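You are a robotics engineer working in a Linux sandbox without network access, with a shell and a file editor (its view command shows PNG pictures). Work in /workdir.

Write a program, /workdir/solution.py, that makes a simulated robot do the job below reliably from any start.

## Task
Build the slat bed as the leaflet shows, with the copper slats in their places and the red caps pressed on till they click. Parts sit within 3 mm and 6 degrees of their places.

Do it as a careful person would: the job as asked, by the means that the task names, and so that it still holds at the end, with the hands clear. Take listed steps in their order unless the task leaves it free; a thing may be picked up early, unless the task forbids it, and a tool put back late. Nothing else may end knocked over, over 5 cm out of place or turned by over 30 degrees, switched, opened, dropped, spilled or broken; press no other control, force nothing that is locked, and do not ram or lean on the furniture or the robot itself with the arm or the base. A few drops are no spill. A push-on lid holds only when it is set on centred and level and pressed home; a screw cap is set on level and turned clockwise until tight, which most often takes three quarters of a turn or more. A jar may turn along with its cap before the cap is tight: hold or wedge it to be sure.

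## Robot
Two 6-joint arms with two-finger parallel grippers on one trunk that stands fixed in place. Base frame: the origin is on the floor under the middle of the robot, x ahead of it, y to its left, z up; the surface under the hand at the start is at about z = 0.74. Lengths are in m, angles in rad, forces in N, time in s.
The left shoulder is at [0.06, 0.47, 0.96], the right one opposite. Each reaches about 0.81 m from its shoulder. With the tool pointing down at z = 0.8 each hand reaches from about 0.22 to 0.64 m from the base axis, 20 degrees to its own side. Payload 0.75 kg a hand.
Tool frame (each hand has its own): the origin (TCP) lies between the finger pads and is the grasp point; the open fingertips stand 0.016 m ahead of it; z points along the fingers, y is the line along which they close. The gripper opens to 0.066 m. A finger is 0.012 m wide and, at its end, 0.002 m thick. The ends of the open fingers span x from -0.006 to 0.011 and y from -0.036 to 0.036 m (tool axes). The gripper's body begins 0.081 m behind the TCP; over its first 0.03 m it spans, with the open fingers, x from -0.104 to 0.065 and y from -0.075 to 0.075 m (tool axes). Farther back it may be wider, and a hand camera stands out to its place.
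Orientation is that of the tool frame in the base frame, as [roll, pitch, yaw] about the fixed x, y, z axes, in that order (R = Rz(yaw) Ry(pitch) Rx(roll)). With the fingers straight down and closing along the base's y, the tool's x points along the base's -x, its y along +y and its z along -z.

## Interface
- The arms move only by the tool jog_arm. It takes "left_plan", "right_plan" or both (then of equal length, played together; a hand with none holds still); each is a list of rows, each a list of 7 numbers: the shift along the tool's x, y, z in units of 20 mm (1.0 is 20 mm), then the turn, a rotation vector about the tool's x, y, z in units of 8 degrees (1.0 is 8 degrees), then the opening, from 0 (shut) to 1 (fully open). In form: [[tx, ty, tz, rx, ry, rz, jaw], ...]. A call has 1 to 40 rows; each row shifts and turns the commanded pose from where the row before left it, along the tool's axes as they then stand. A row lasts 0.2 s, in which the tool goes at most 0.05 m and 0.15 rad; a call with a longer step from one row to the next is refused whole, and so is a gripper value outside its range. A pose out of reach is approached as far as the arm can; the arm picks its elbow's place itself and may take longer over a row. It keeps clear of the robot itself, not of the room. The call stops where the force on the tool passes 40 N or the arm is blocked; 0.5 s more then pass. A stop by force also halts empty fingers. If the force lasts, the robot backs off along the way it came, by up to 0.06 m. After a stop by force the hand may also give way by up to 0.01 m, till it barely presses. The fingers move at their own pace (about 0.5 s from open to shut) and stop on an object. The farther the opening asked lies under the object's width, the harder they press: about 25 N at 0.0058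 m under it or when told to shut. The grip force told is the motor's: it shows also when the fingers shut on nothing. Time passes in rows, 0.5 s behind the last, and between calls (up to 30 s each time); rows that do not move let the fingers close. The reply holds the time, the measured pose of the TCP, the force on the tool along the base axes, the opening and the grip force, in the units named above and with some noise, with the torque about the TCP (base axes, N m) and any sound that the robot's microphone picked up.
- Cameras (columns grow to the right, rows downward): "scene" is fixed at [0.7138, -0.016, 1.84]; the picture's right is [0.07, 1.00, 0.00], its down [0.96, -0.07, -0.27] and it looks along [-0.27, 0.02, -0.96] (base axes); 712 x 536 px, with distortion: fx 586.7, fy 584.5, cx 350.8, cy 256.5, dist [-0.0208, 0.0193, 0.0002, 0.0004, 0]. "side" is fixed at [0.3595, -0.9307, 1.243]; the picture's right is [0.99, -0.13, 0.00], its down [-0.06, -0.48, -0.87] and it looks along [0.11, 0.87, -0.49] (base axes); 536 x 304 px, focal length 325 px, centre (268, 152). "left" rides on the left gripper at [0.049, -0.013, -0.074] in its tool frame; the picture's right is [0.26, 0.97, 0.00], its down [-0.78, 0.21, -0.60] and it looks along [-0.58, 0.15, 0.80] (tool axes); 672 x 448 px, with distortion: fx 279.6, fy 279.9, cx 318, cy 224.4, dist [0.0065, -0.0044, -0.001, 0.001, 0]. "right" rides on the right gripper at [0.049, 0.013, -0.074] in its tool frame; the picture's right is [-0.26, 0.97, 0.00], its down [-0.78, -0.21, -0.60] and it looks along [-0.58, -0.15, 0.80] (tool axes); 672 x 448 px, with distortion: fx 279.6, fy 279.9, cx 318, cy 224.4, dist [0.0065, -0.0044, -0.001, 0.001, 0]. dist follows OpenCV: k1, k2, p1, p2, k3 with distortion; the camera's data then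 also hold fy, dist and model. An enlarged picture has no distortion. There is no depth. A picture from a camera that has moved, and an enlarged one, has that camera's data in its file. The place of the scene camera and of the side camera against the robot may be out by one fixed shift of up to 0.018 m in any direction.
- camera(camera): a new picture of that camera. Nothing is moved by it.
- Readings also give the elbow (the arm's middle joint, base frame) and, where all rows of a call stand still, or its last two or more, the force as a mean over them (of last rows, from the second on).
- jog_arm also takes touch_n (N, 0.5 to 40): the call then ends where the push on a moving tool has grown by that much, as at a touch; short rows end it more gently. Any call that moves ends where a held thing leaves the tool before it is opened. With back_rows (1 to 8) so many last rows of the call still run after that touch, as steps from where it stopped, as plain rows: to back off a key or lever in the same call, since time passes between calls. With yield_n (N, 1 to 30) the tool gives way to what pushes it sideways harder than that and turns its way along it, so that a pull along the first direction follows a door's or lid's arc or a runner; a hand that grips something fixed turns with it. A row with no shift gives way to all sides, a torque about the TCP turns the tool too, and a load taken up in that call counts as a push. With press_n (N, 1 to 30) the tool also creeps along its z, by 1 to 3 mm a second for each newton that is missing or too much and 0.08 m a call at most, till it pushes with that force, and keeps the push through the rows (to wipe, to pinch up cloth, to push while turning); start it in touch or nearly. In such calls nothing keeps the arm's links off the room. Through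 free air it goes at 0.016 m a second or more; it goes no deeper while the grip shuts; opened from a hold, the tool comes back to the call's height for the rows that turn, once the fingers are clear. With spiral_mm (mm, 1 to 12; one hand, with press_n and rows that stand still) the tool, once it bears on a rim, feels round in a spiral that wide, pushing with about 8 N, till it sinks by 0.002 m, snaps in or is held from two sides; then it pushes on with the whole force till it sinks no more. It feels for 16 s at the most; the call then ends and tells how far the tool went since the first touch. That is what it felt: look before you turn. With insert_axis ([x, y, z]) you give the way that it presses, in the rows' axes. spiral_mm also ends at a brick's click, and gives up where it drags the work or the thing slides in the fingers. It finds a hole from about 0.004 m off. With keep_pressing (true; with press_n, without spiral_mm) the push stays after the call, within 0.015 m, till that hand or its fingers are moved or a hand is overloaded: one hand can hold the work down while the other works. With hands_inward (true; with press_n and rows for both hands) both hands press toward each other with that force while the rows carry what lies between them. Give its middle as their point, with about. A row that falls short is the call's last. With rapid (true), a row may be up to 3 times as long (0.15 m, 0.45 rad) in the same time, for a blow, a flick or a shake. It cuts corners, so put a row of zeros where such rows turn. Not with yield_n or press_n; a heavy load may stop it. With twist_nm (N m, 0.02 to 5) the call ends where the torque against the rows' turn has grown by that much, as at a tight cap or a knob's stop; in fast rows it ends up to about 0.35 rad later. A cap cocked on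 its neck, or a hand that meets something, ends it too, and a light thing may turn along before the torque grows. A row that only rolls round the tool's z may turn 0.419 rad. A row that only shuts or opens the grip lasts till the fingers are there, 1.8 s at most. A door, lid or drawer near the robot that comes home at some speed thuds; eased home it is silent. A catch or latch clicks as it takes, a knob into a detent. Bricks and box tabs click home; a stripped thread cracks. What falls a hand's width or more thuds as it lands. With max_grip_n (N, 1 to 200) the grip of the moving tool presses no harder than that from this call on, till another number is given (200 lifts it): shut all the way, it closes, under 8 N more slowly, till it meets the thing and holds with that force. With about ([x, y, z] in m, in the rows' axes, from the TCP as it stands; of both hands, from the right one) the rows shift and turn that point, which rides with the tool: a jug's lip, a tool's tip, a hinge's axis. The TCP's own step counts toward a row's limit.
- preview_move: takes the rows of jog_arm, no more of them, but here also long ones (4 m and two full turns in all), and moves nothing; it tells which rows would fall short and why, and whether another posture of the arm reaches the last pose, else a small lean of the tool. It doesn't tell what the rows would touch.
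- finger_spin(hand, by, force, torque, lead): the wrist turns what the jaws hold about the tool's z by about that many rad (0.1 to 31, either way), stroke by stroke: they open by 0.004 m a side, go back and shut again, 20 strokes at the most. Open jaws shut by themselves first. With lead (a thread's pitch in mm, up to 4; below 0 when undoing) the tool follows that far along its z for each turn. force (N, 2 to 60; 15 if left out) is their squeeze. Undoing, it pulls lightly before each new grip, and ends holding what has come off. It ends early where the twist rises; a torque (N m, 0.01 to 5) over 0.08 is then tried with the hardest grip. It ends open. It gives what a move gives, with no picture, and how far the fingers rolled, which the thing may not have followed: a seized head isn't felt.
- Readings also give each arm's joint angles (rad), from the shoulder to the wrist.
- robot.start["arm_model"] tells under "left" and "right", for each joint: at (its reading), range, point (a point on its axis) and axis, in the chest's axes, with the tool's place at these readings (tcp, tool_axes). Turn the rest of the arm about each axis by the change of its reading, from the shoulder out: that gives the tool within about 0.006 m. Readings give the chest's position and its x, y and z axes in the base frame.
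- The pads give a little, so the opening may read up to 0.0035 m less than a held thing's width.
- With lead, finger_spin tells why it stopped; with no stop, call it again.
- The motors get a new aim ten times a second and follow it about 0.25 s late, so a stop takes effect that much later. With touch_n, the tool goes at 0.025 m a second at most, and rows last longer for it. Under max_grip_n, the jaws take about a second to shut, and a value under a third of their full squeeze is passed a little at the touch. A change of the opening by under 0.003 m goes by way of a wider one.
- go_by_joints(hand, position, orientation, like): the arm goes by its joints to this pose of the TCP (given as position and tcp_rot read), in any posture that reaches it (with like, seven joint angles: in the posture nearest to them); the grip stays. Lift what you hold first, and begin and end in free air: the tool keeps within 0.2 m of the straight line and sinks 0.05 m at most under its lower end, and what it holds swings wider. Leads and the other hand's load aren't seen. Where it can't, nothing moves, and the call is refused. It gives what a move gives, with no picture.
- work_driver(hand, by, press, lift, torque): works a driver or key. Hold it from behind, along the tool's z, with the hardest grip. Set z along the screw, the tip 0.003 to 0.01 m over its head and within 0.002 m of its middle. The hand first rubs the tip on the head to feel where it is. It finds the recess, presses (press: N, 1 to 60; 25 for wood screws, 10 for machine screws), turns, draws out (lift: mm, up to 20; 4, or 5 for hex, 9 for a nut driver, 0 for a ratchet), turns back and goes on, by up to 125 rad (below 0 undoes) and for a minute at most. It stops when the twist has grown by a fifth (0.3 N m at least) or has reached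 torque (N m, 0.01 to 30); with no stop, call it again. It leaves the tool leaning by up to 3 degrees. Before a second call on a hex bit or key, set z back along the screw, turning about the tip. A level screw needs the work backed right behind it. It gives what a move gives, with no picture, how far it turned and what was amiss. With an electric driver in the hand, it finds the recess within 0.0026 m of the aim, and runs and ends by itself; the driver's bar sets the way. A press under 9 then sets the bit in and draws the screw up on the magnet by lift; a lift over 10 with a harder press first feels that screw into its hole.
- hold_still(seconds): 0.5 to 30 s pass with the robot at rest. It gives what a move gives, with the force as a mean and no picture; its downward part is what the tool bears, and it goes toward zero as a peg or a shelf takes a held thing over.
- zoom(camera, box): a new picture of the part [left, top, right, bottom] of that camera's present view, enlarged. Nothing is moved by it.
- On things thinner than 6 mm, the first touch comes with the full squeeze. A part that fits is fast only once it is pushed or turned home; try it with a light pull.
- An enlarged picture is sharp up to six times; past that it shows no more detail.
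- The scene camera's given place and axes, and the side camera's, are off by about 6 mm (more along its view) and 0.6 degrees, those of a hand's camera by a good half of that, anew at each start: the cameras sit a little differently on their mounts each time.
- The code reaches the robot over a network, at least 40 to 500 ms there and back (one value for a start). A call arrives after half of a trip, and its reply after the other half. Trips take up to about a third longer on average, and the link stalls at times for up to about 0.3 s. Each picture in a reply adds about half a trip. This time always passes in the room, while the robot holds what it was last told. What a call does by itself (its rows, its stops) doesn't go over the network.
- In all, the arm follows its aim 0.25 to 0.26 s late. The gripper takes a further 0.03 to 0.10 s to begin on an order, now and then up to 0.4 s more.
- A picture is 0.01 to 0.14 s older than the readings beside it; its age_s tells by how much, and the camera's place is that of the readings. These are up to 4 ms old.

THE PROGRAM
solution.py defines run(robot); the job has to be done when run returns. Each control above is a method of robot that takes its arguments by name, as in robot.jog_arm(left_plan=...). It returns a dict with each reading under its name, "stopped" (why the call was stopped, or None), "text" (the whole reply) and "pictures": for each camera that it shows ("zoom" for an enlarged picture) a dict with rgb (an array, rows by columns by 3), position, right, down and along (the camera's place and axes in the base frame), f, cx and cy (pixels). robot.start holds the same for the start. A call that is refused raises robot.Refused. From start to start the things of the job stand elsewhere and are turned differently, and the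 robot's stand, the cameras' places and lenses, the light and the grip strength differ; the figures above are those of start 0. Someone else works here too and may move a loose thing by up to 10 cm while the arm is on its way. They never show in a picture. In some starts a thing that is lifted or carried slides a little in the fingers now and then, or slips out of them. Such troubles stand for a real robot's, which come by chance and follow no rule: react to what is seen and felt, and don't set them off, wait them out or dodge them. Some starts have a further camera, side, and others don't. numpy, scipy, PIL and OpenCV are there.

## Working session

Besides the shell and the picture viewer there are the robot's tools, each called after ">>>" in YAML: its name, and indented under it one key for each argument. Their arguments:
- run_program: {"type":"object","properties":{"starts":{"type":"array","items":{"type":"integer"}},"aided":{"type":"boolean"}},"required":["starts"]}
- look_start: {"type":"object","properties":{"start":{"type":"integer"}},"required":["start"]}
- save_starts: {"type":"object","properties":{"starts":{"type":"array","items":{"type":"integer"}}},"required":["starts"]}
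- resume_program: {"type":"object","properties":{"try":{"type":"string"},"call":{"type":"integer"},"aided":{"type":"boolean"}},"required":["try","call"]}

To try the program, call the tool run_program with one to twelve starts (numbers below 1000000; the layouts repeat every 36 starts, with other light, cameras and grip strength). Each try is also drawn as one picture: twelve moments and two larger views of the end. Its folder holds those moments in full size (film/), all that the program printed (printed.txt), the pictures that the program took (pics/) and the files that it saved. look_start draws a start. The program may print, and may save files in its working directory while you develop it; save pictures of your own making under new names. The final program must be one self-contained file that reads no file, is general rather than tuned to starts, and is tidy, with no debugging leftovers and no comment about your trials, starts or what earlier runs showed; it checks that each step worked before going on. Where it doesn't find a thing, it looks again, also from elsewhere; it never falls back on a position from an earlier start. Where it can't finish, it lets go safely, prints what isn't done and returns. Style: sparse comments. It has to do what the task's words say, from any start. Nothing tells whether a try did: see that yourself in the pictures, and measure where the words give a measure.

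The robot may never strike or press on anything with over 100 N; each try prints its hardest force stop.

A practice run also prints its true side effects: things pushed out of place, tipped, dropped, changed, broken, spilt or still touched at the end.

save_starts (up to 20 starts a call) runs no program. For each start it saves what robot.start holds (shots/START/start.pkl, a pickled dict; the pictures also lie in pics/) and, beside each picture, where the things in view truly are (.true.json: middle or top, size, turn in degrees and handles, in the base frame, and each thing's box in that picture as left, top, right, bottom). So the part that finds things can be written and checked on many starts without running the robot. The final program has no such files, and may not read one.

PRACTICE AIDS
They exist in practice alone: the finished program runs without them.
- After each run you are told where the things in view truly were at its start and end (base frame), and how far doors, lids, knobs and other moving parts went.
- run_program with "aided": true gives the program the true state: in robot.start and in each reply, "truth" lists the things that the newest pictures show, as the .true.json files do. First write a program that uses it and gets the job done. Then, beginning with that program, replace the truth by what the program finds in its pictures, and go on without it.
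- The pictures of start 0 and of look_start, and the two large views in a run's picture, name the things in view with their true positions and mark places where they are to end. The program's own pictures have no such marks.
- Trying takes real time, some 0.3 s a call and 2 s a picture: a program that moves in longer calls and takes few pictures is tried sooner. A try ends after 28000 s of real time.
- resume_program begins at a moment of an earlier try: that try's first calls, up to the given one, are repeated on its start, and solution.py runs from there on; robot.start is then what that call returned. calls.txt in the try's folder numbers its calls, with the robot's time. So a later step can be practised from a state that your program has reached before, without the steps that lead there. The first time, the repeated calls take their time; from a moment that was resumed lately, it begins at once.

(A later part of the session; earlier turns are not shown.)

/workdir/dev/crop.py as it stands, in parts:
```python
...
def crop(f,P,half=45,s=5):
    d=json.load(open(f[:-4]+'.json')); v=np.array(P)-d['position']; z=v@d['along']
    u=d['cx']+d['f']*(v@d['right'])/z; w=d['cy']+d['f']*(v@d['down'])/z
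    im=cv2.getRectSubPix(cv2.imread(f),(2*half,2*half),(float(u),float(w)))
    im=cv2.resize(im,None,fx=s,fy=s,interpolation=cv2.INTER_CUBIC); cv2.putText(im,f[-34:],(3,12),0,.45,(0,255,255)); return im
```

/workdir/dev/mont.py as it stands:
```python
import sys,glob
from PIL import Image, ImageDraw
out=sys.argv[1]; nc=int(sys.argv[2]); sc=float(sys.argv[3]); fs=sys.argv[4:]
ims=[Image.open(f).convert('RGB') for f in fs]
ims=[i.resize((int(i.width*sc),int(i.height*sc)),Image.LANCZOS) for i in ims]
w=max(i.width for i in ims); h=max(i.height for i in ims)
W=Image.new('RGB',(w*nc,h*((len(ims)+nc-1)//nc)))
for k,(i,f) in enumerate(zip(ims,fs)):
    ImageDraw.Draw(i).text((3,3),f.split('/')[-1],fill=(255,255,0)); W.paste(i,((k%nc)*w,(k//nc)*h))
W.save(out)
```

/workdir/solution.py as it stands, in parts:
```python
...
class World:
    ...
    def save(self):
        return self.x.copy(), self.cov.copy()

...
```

View /workdir/v/ends061.png

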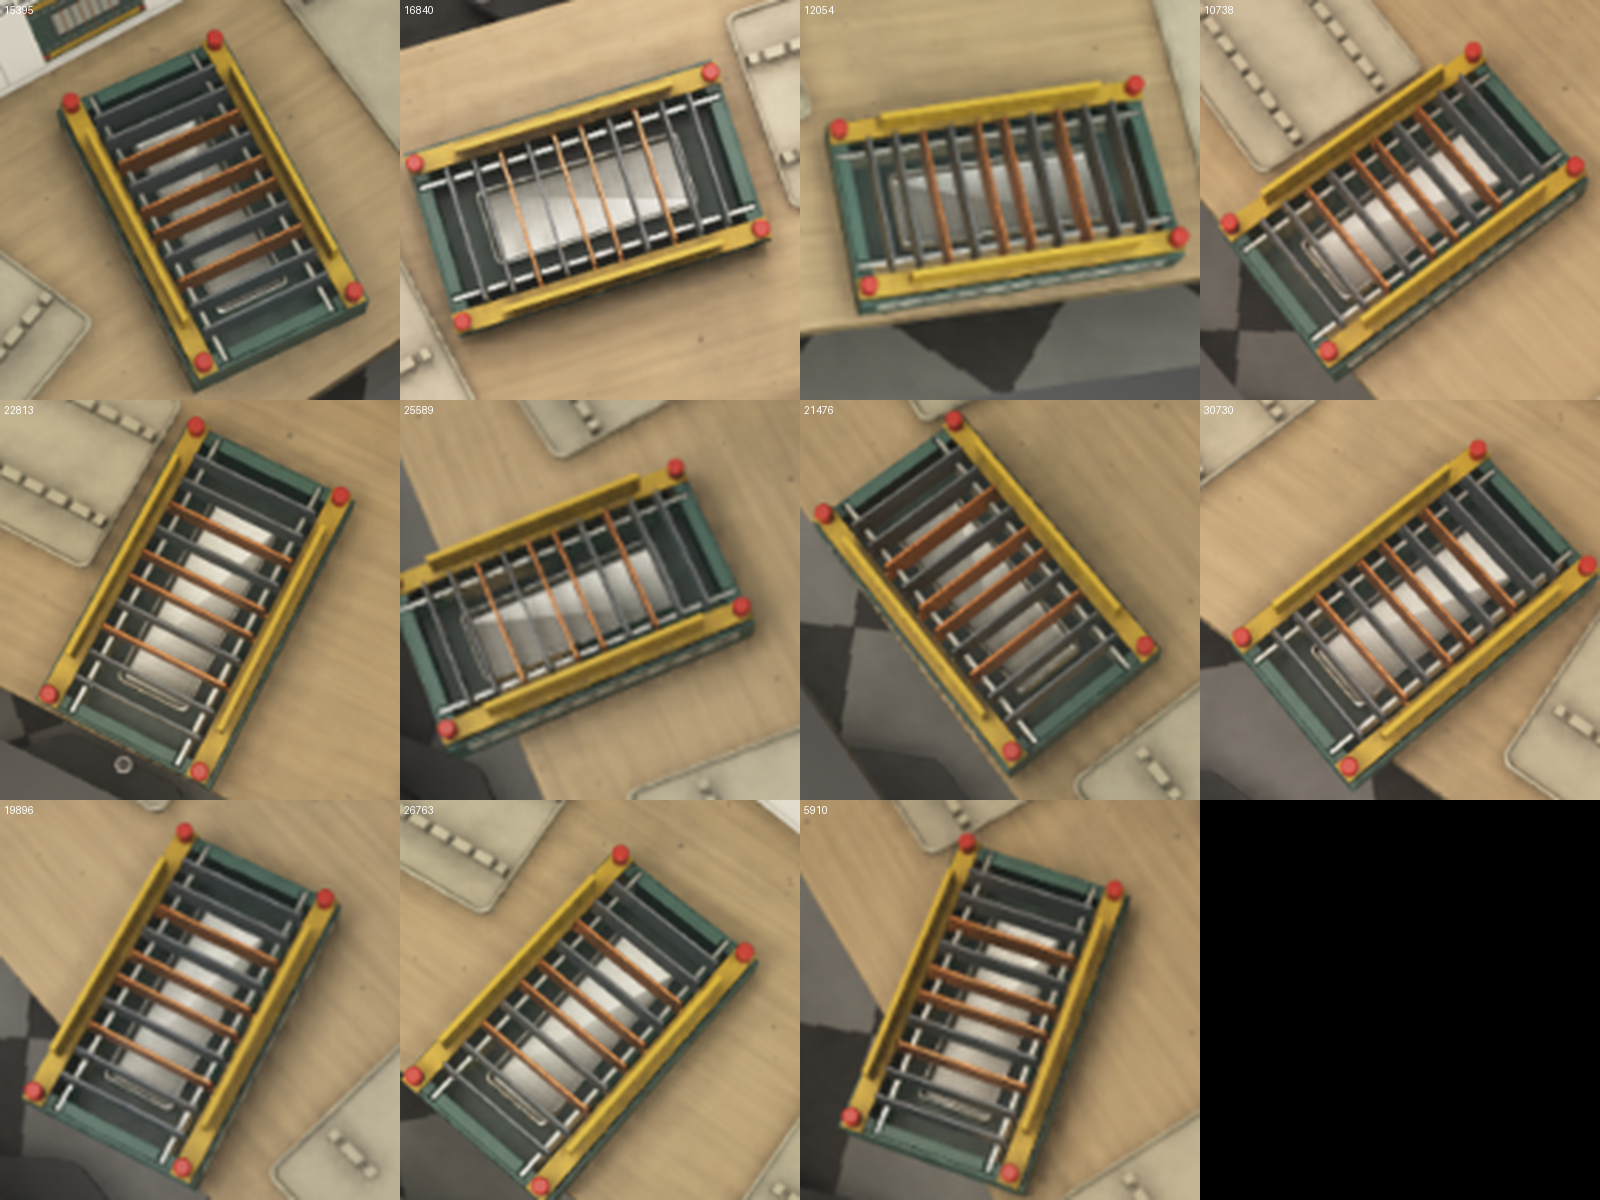

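View /workdir/runs/061_start18813/film.png

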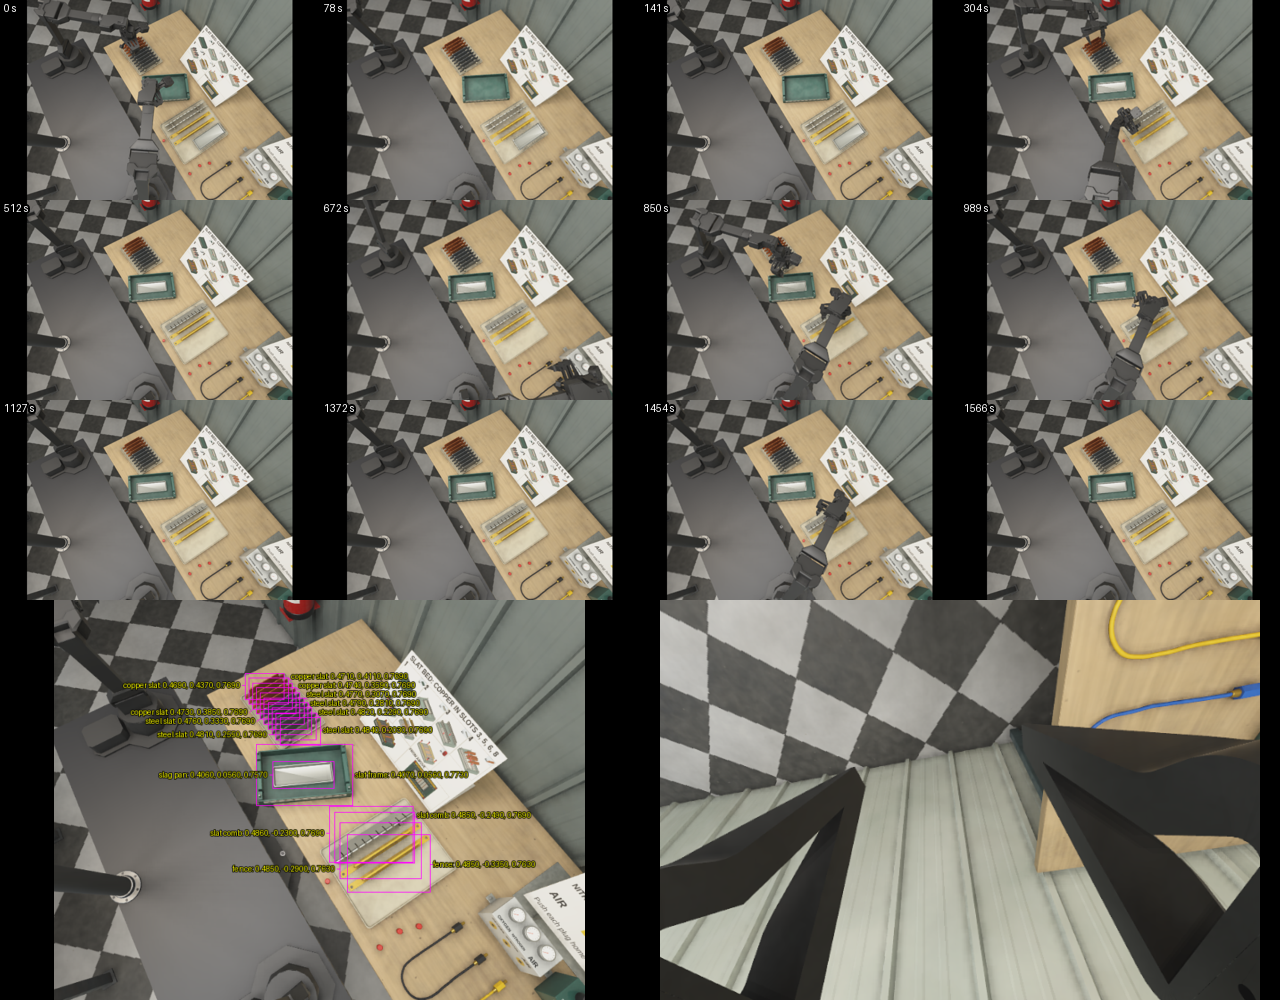

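```bash
cd /workdir/runs/061_start18813; sed -n 75,125p calls.txt | awk '{printf "%s:%s:%s ",$1,$2,$4}'; echo; ls pics | grep png | awk -F_ '$1>=75 && $1<175' | tr '\n' ' '; cd pics; python /workdir/dev/mont.py /workdir/v/f18813.png 4 0.58 $(ls | grep png | awk -F_ '$1>=92 && $1<175' | head -19) $(ls ../../061_start25589/film/* | tail -1)
```

```text
75:213.3:jog_arm 76:215.0:jog_arm 77:218.3:jog_arm 78:227.3:jog_arm 79:230.6:jog_arm 80:231.5:go_by_joints 81:232.6:go_by_joints 82:232.8:zoom 83:241.5:jog_arm 84:241.7:camera 85:245.9:jog_arm 86:247.7:jog_arm 87:256.6:jog_arm 88:265.5:jog_arm 89:267.2:jog_arm 90:268.5:hold_still 91:268.7:camera 92:270.0:hold_still 93:270.2:zoom 94:277.6:jog_arm 95:279.0:hold_still 96:279.2:zoom 97:280.7:hold_still 98:280.9:camera 99:283.0:jog_arm 100:284.2:hold_still 101:284.5:zoom 102:286.0:hold_still 103:286.1:camera 104:288.1:jog_arm 105:291.5:jog_arm 106:293.4:jog_arm 107:293.6:zoom 108:294.1:camera 109:303.7:jog_arm 110:303.9:camera 111:308.4:jog_arm 112:310.2:jog_arm 113:312.8:jog_arm 114:314.4:jog_arm 115:323.2:jog_arm 116:324.9:jog_arm 117:334.1:jog_arm 118:335.9:jog_arm 119:336.9:go_by_joints 120:337.8:go_by_joints 121:338.0:zoom 122:338.4:zoom 123:338.8:zoom 124:347.7:jog_arm 125:348.9:jog_arm 
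079_zoom.png 082_zoom.png 084_zoom.png 086_zoom.png 088_zoom.png 104_zoom.png 107_right.png 115_left.png 117_zoom.png 121_zoom.png 123_right.png 126_zoom.png 129_right.png 133_zoom.png 134_right.png 137_right.png 149_zoom.png 150_zoom.png 151_zoom.png 157_zoom.png 158_right.png 164_scene.png 165_zoom.png 166_scene.png 167_zoom.png 169_right.png 170_zoom.png 172_left.png 173_zoom.png 
```

View /workdir/v/f18813.png

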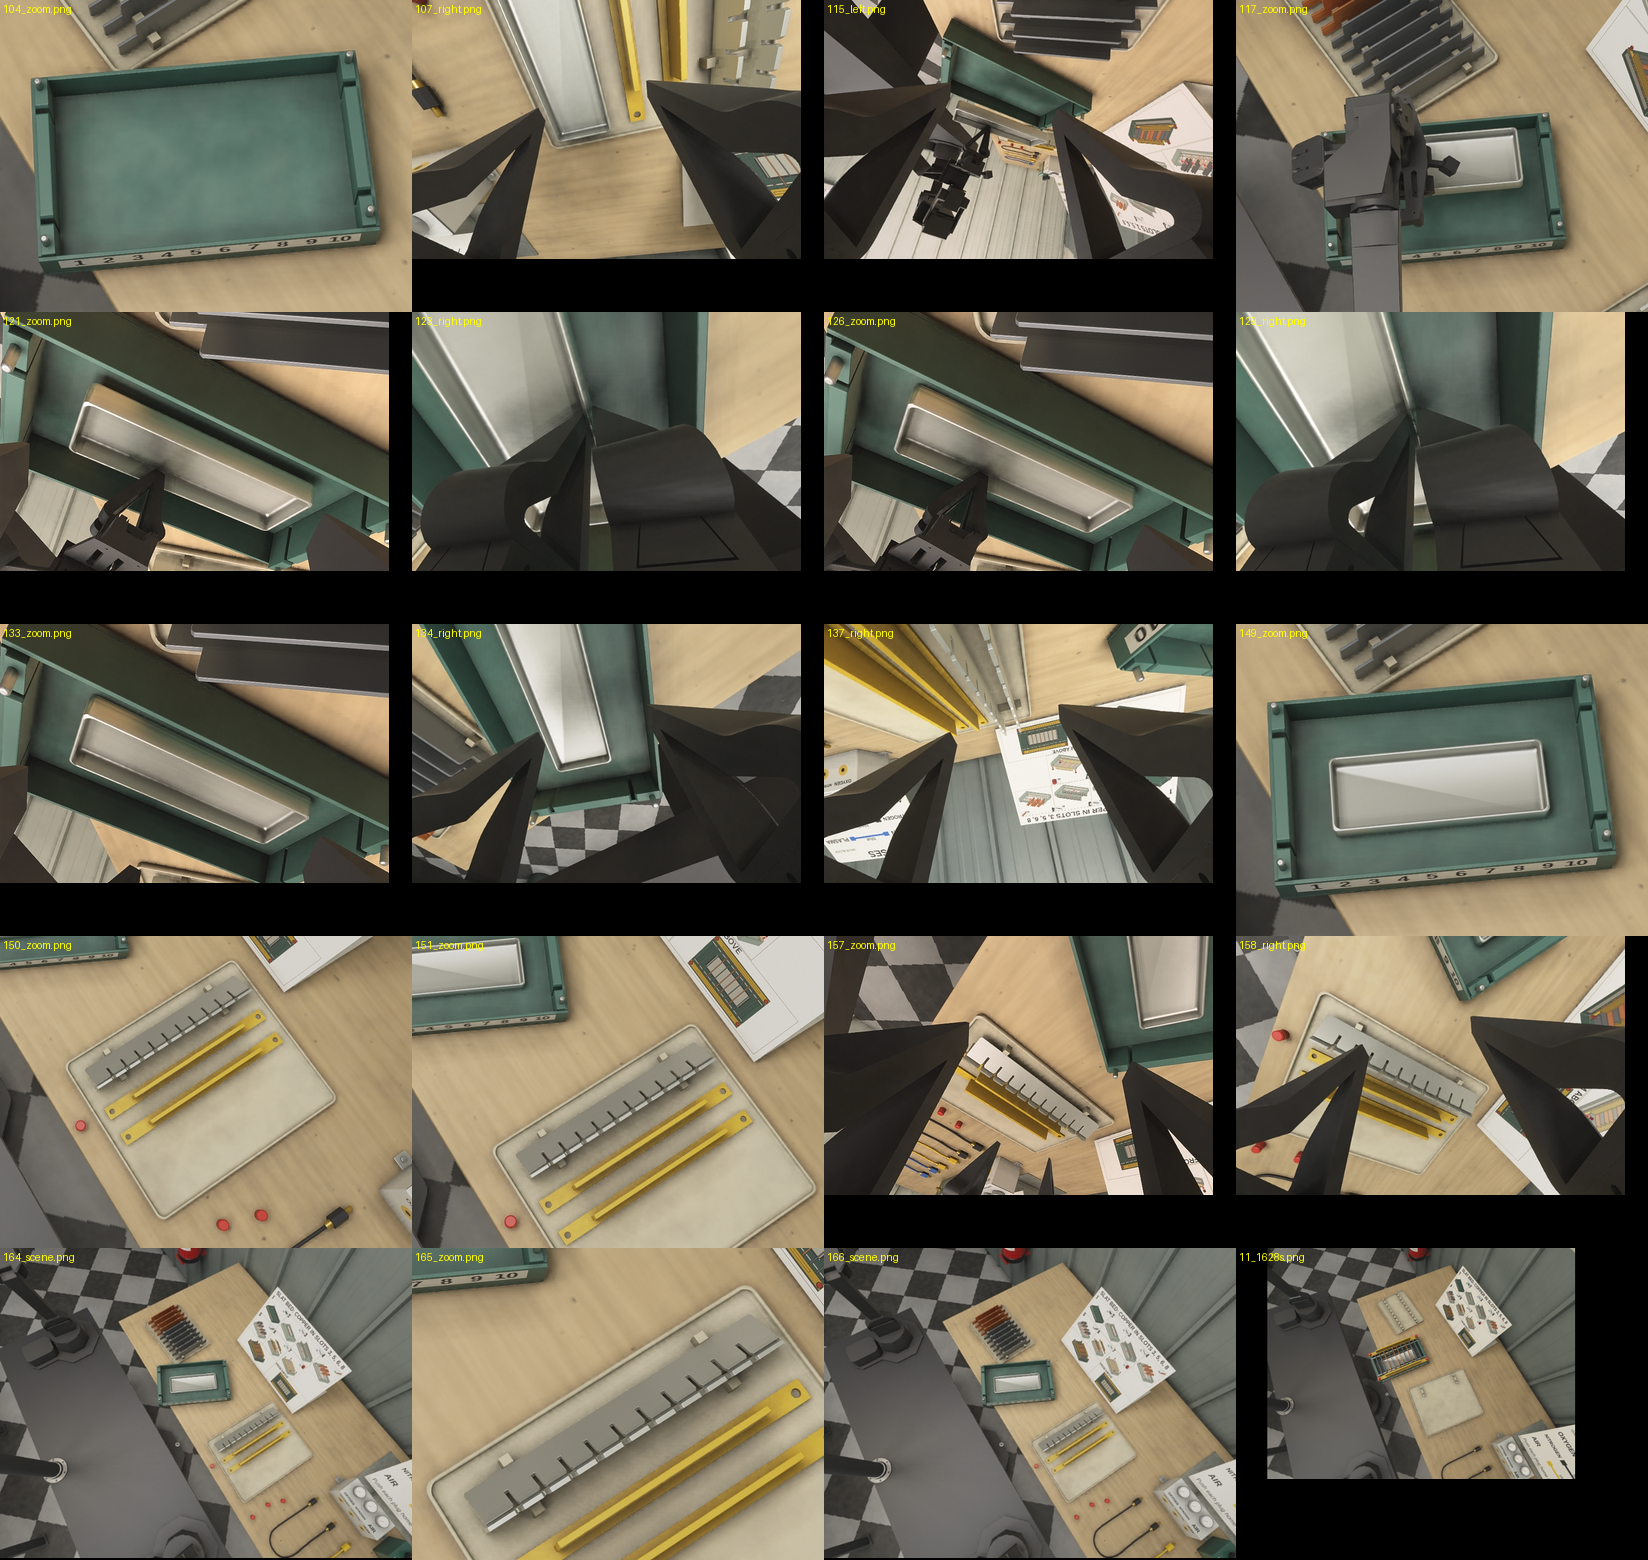

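```bash
cd /workdir; python -c "
from PIL import Image; import glob
im=Image.open(sorted(glob.glob('runs/061_start25589/film/*'))[-1]).convert('RGB'); print(im.size)
im.crop((200,130,360,250)).resize((960,720),Image.LANCZOS).save('v/c25589.png')"; cmp solution.py runs/061_start25589/solution.py && echo "solution.py is the tested file"; head -20 solution.py
```

```text
(640, 400)
solution.py is the tested file
"""Builds the slat bed of the leaflet with both arms.

Things are located by fitting their edges to the camera pictures. One Kalman filter holds their
places together with the errors of the cameras and arms, so each picture also calibrates the robot.
"""
import contextlib
import copy
import functools
import itertools
import re
from collections import Counter, namedtuple

import cv2
import numpy as np
from scipy.spatial import ConvexHull
from scipy.spatial.transform import Rotation

cv2.setNumThreads(1)

MM = 1e-3
```

View /workdir/v/c25589.png

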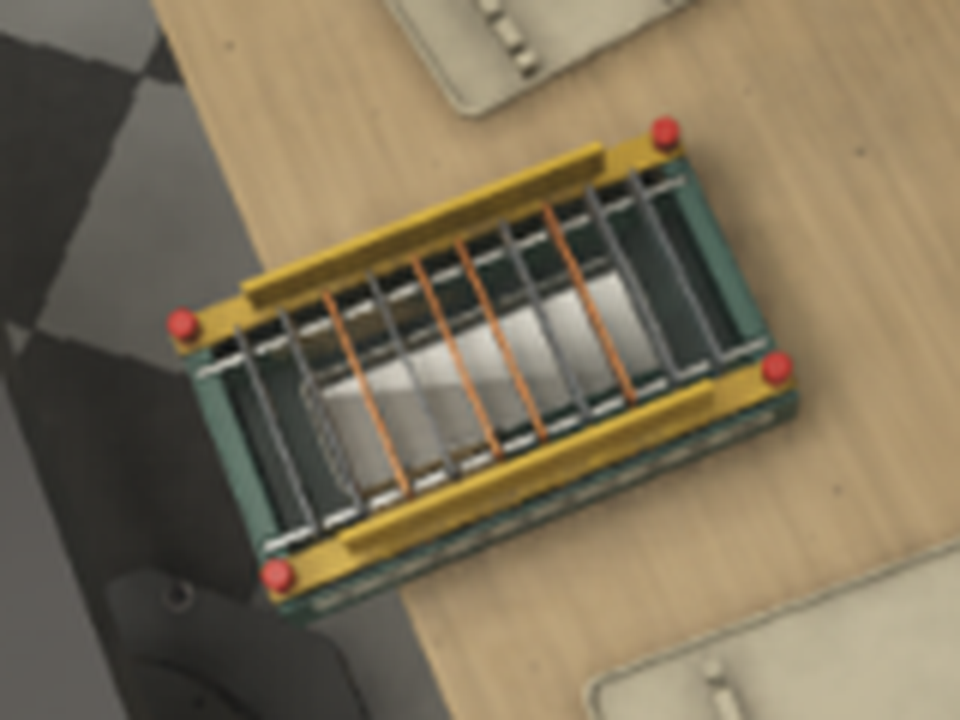

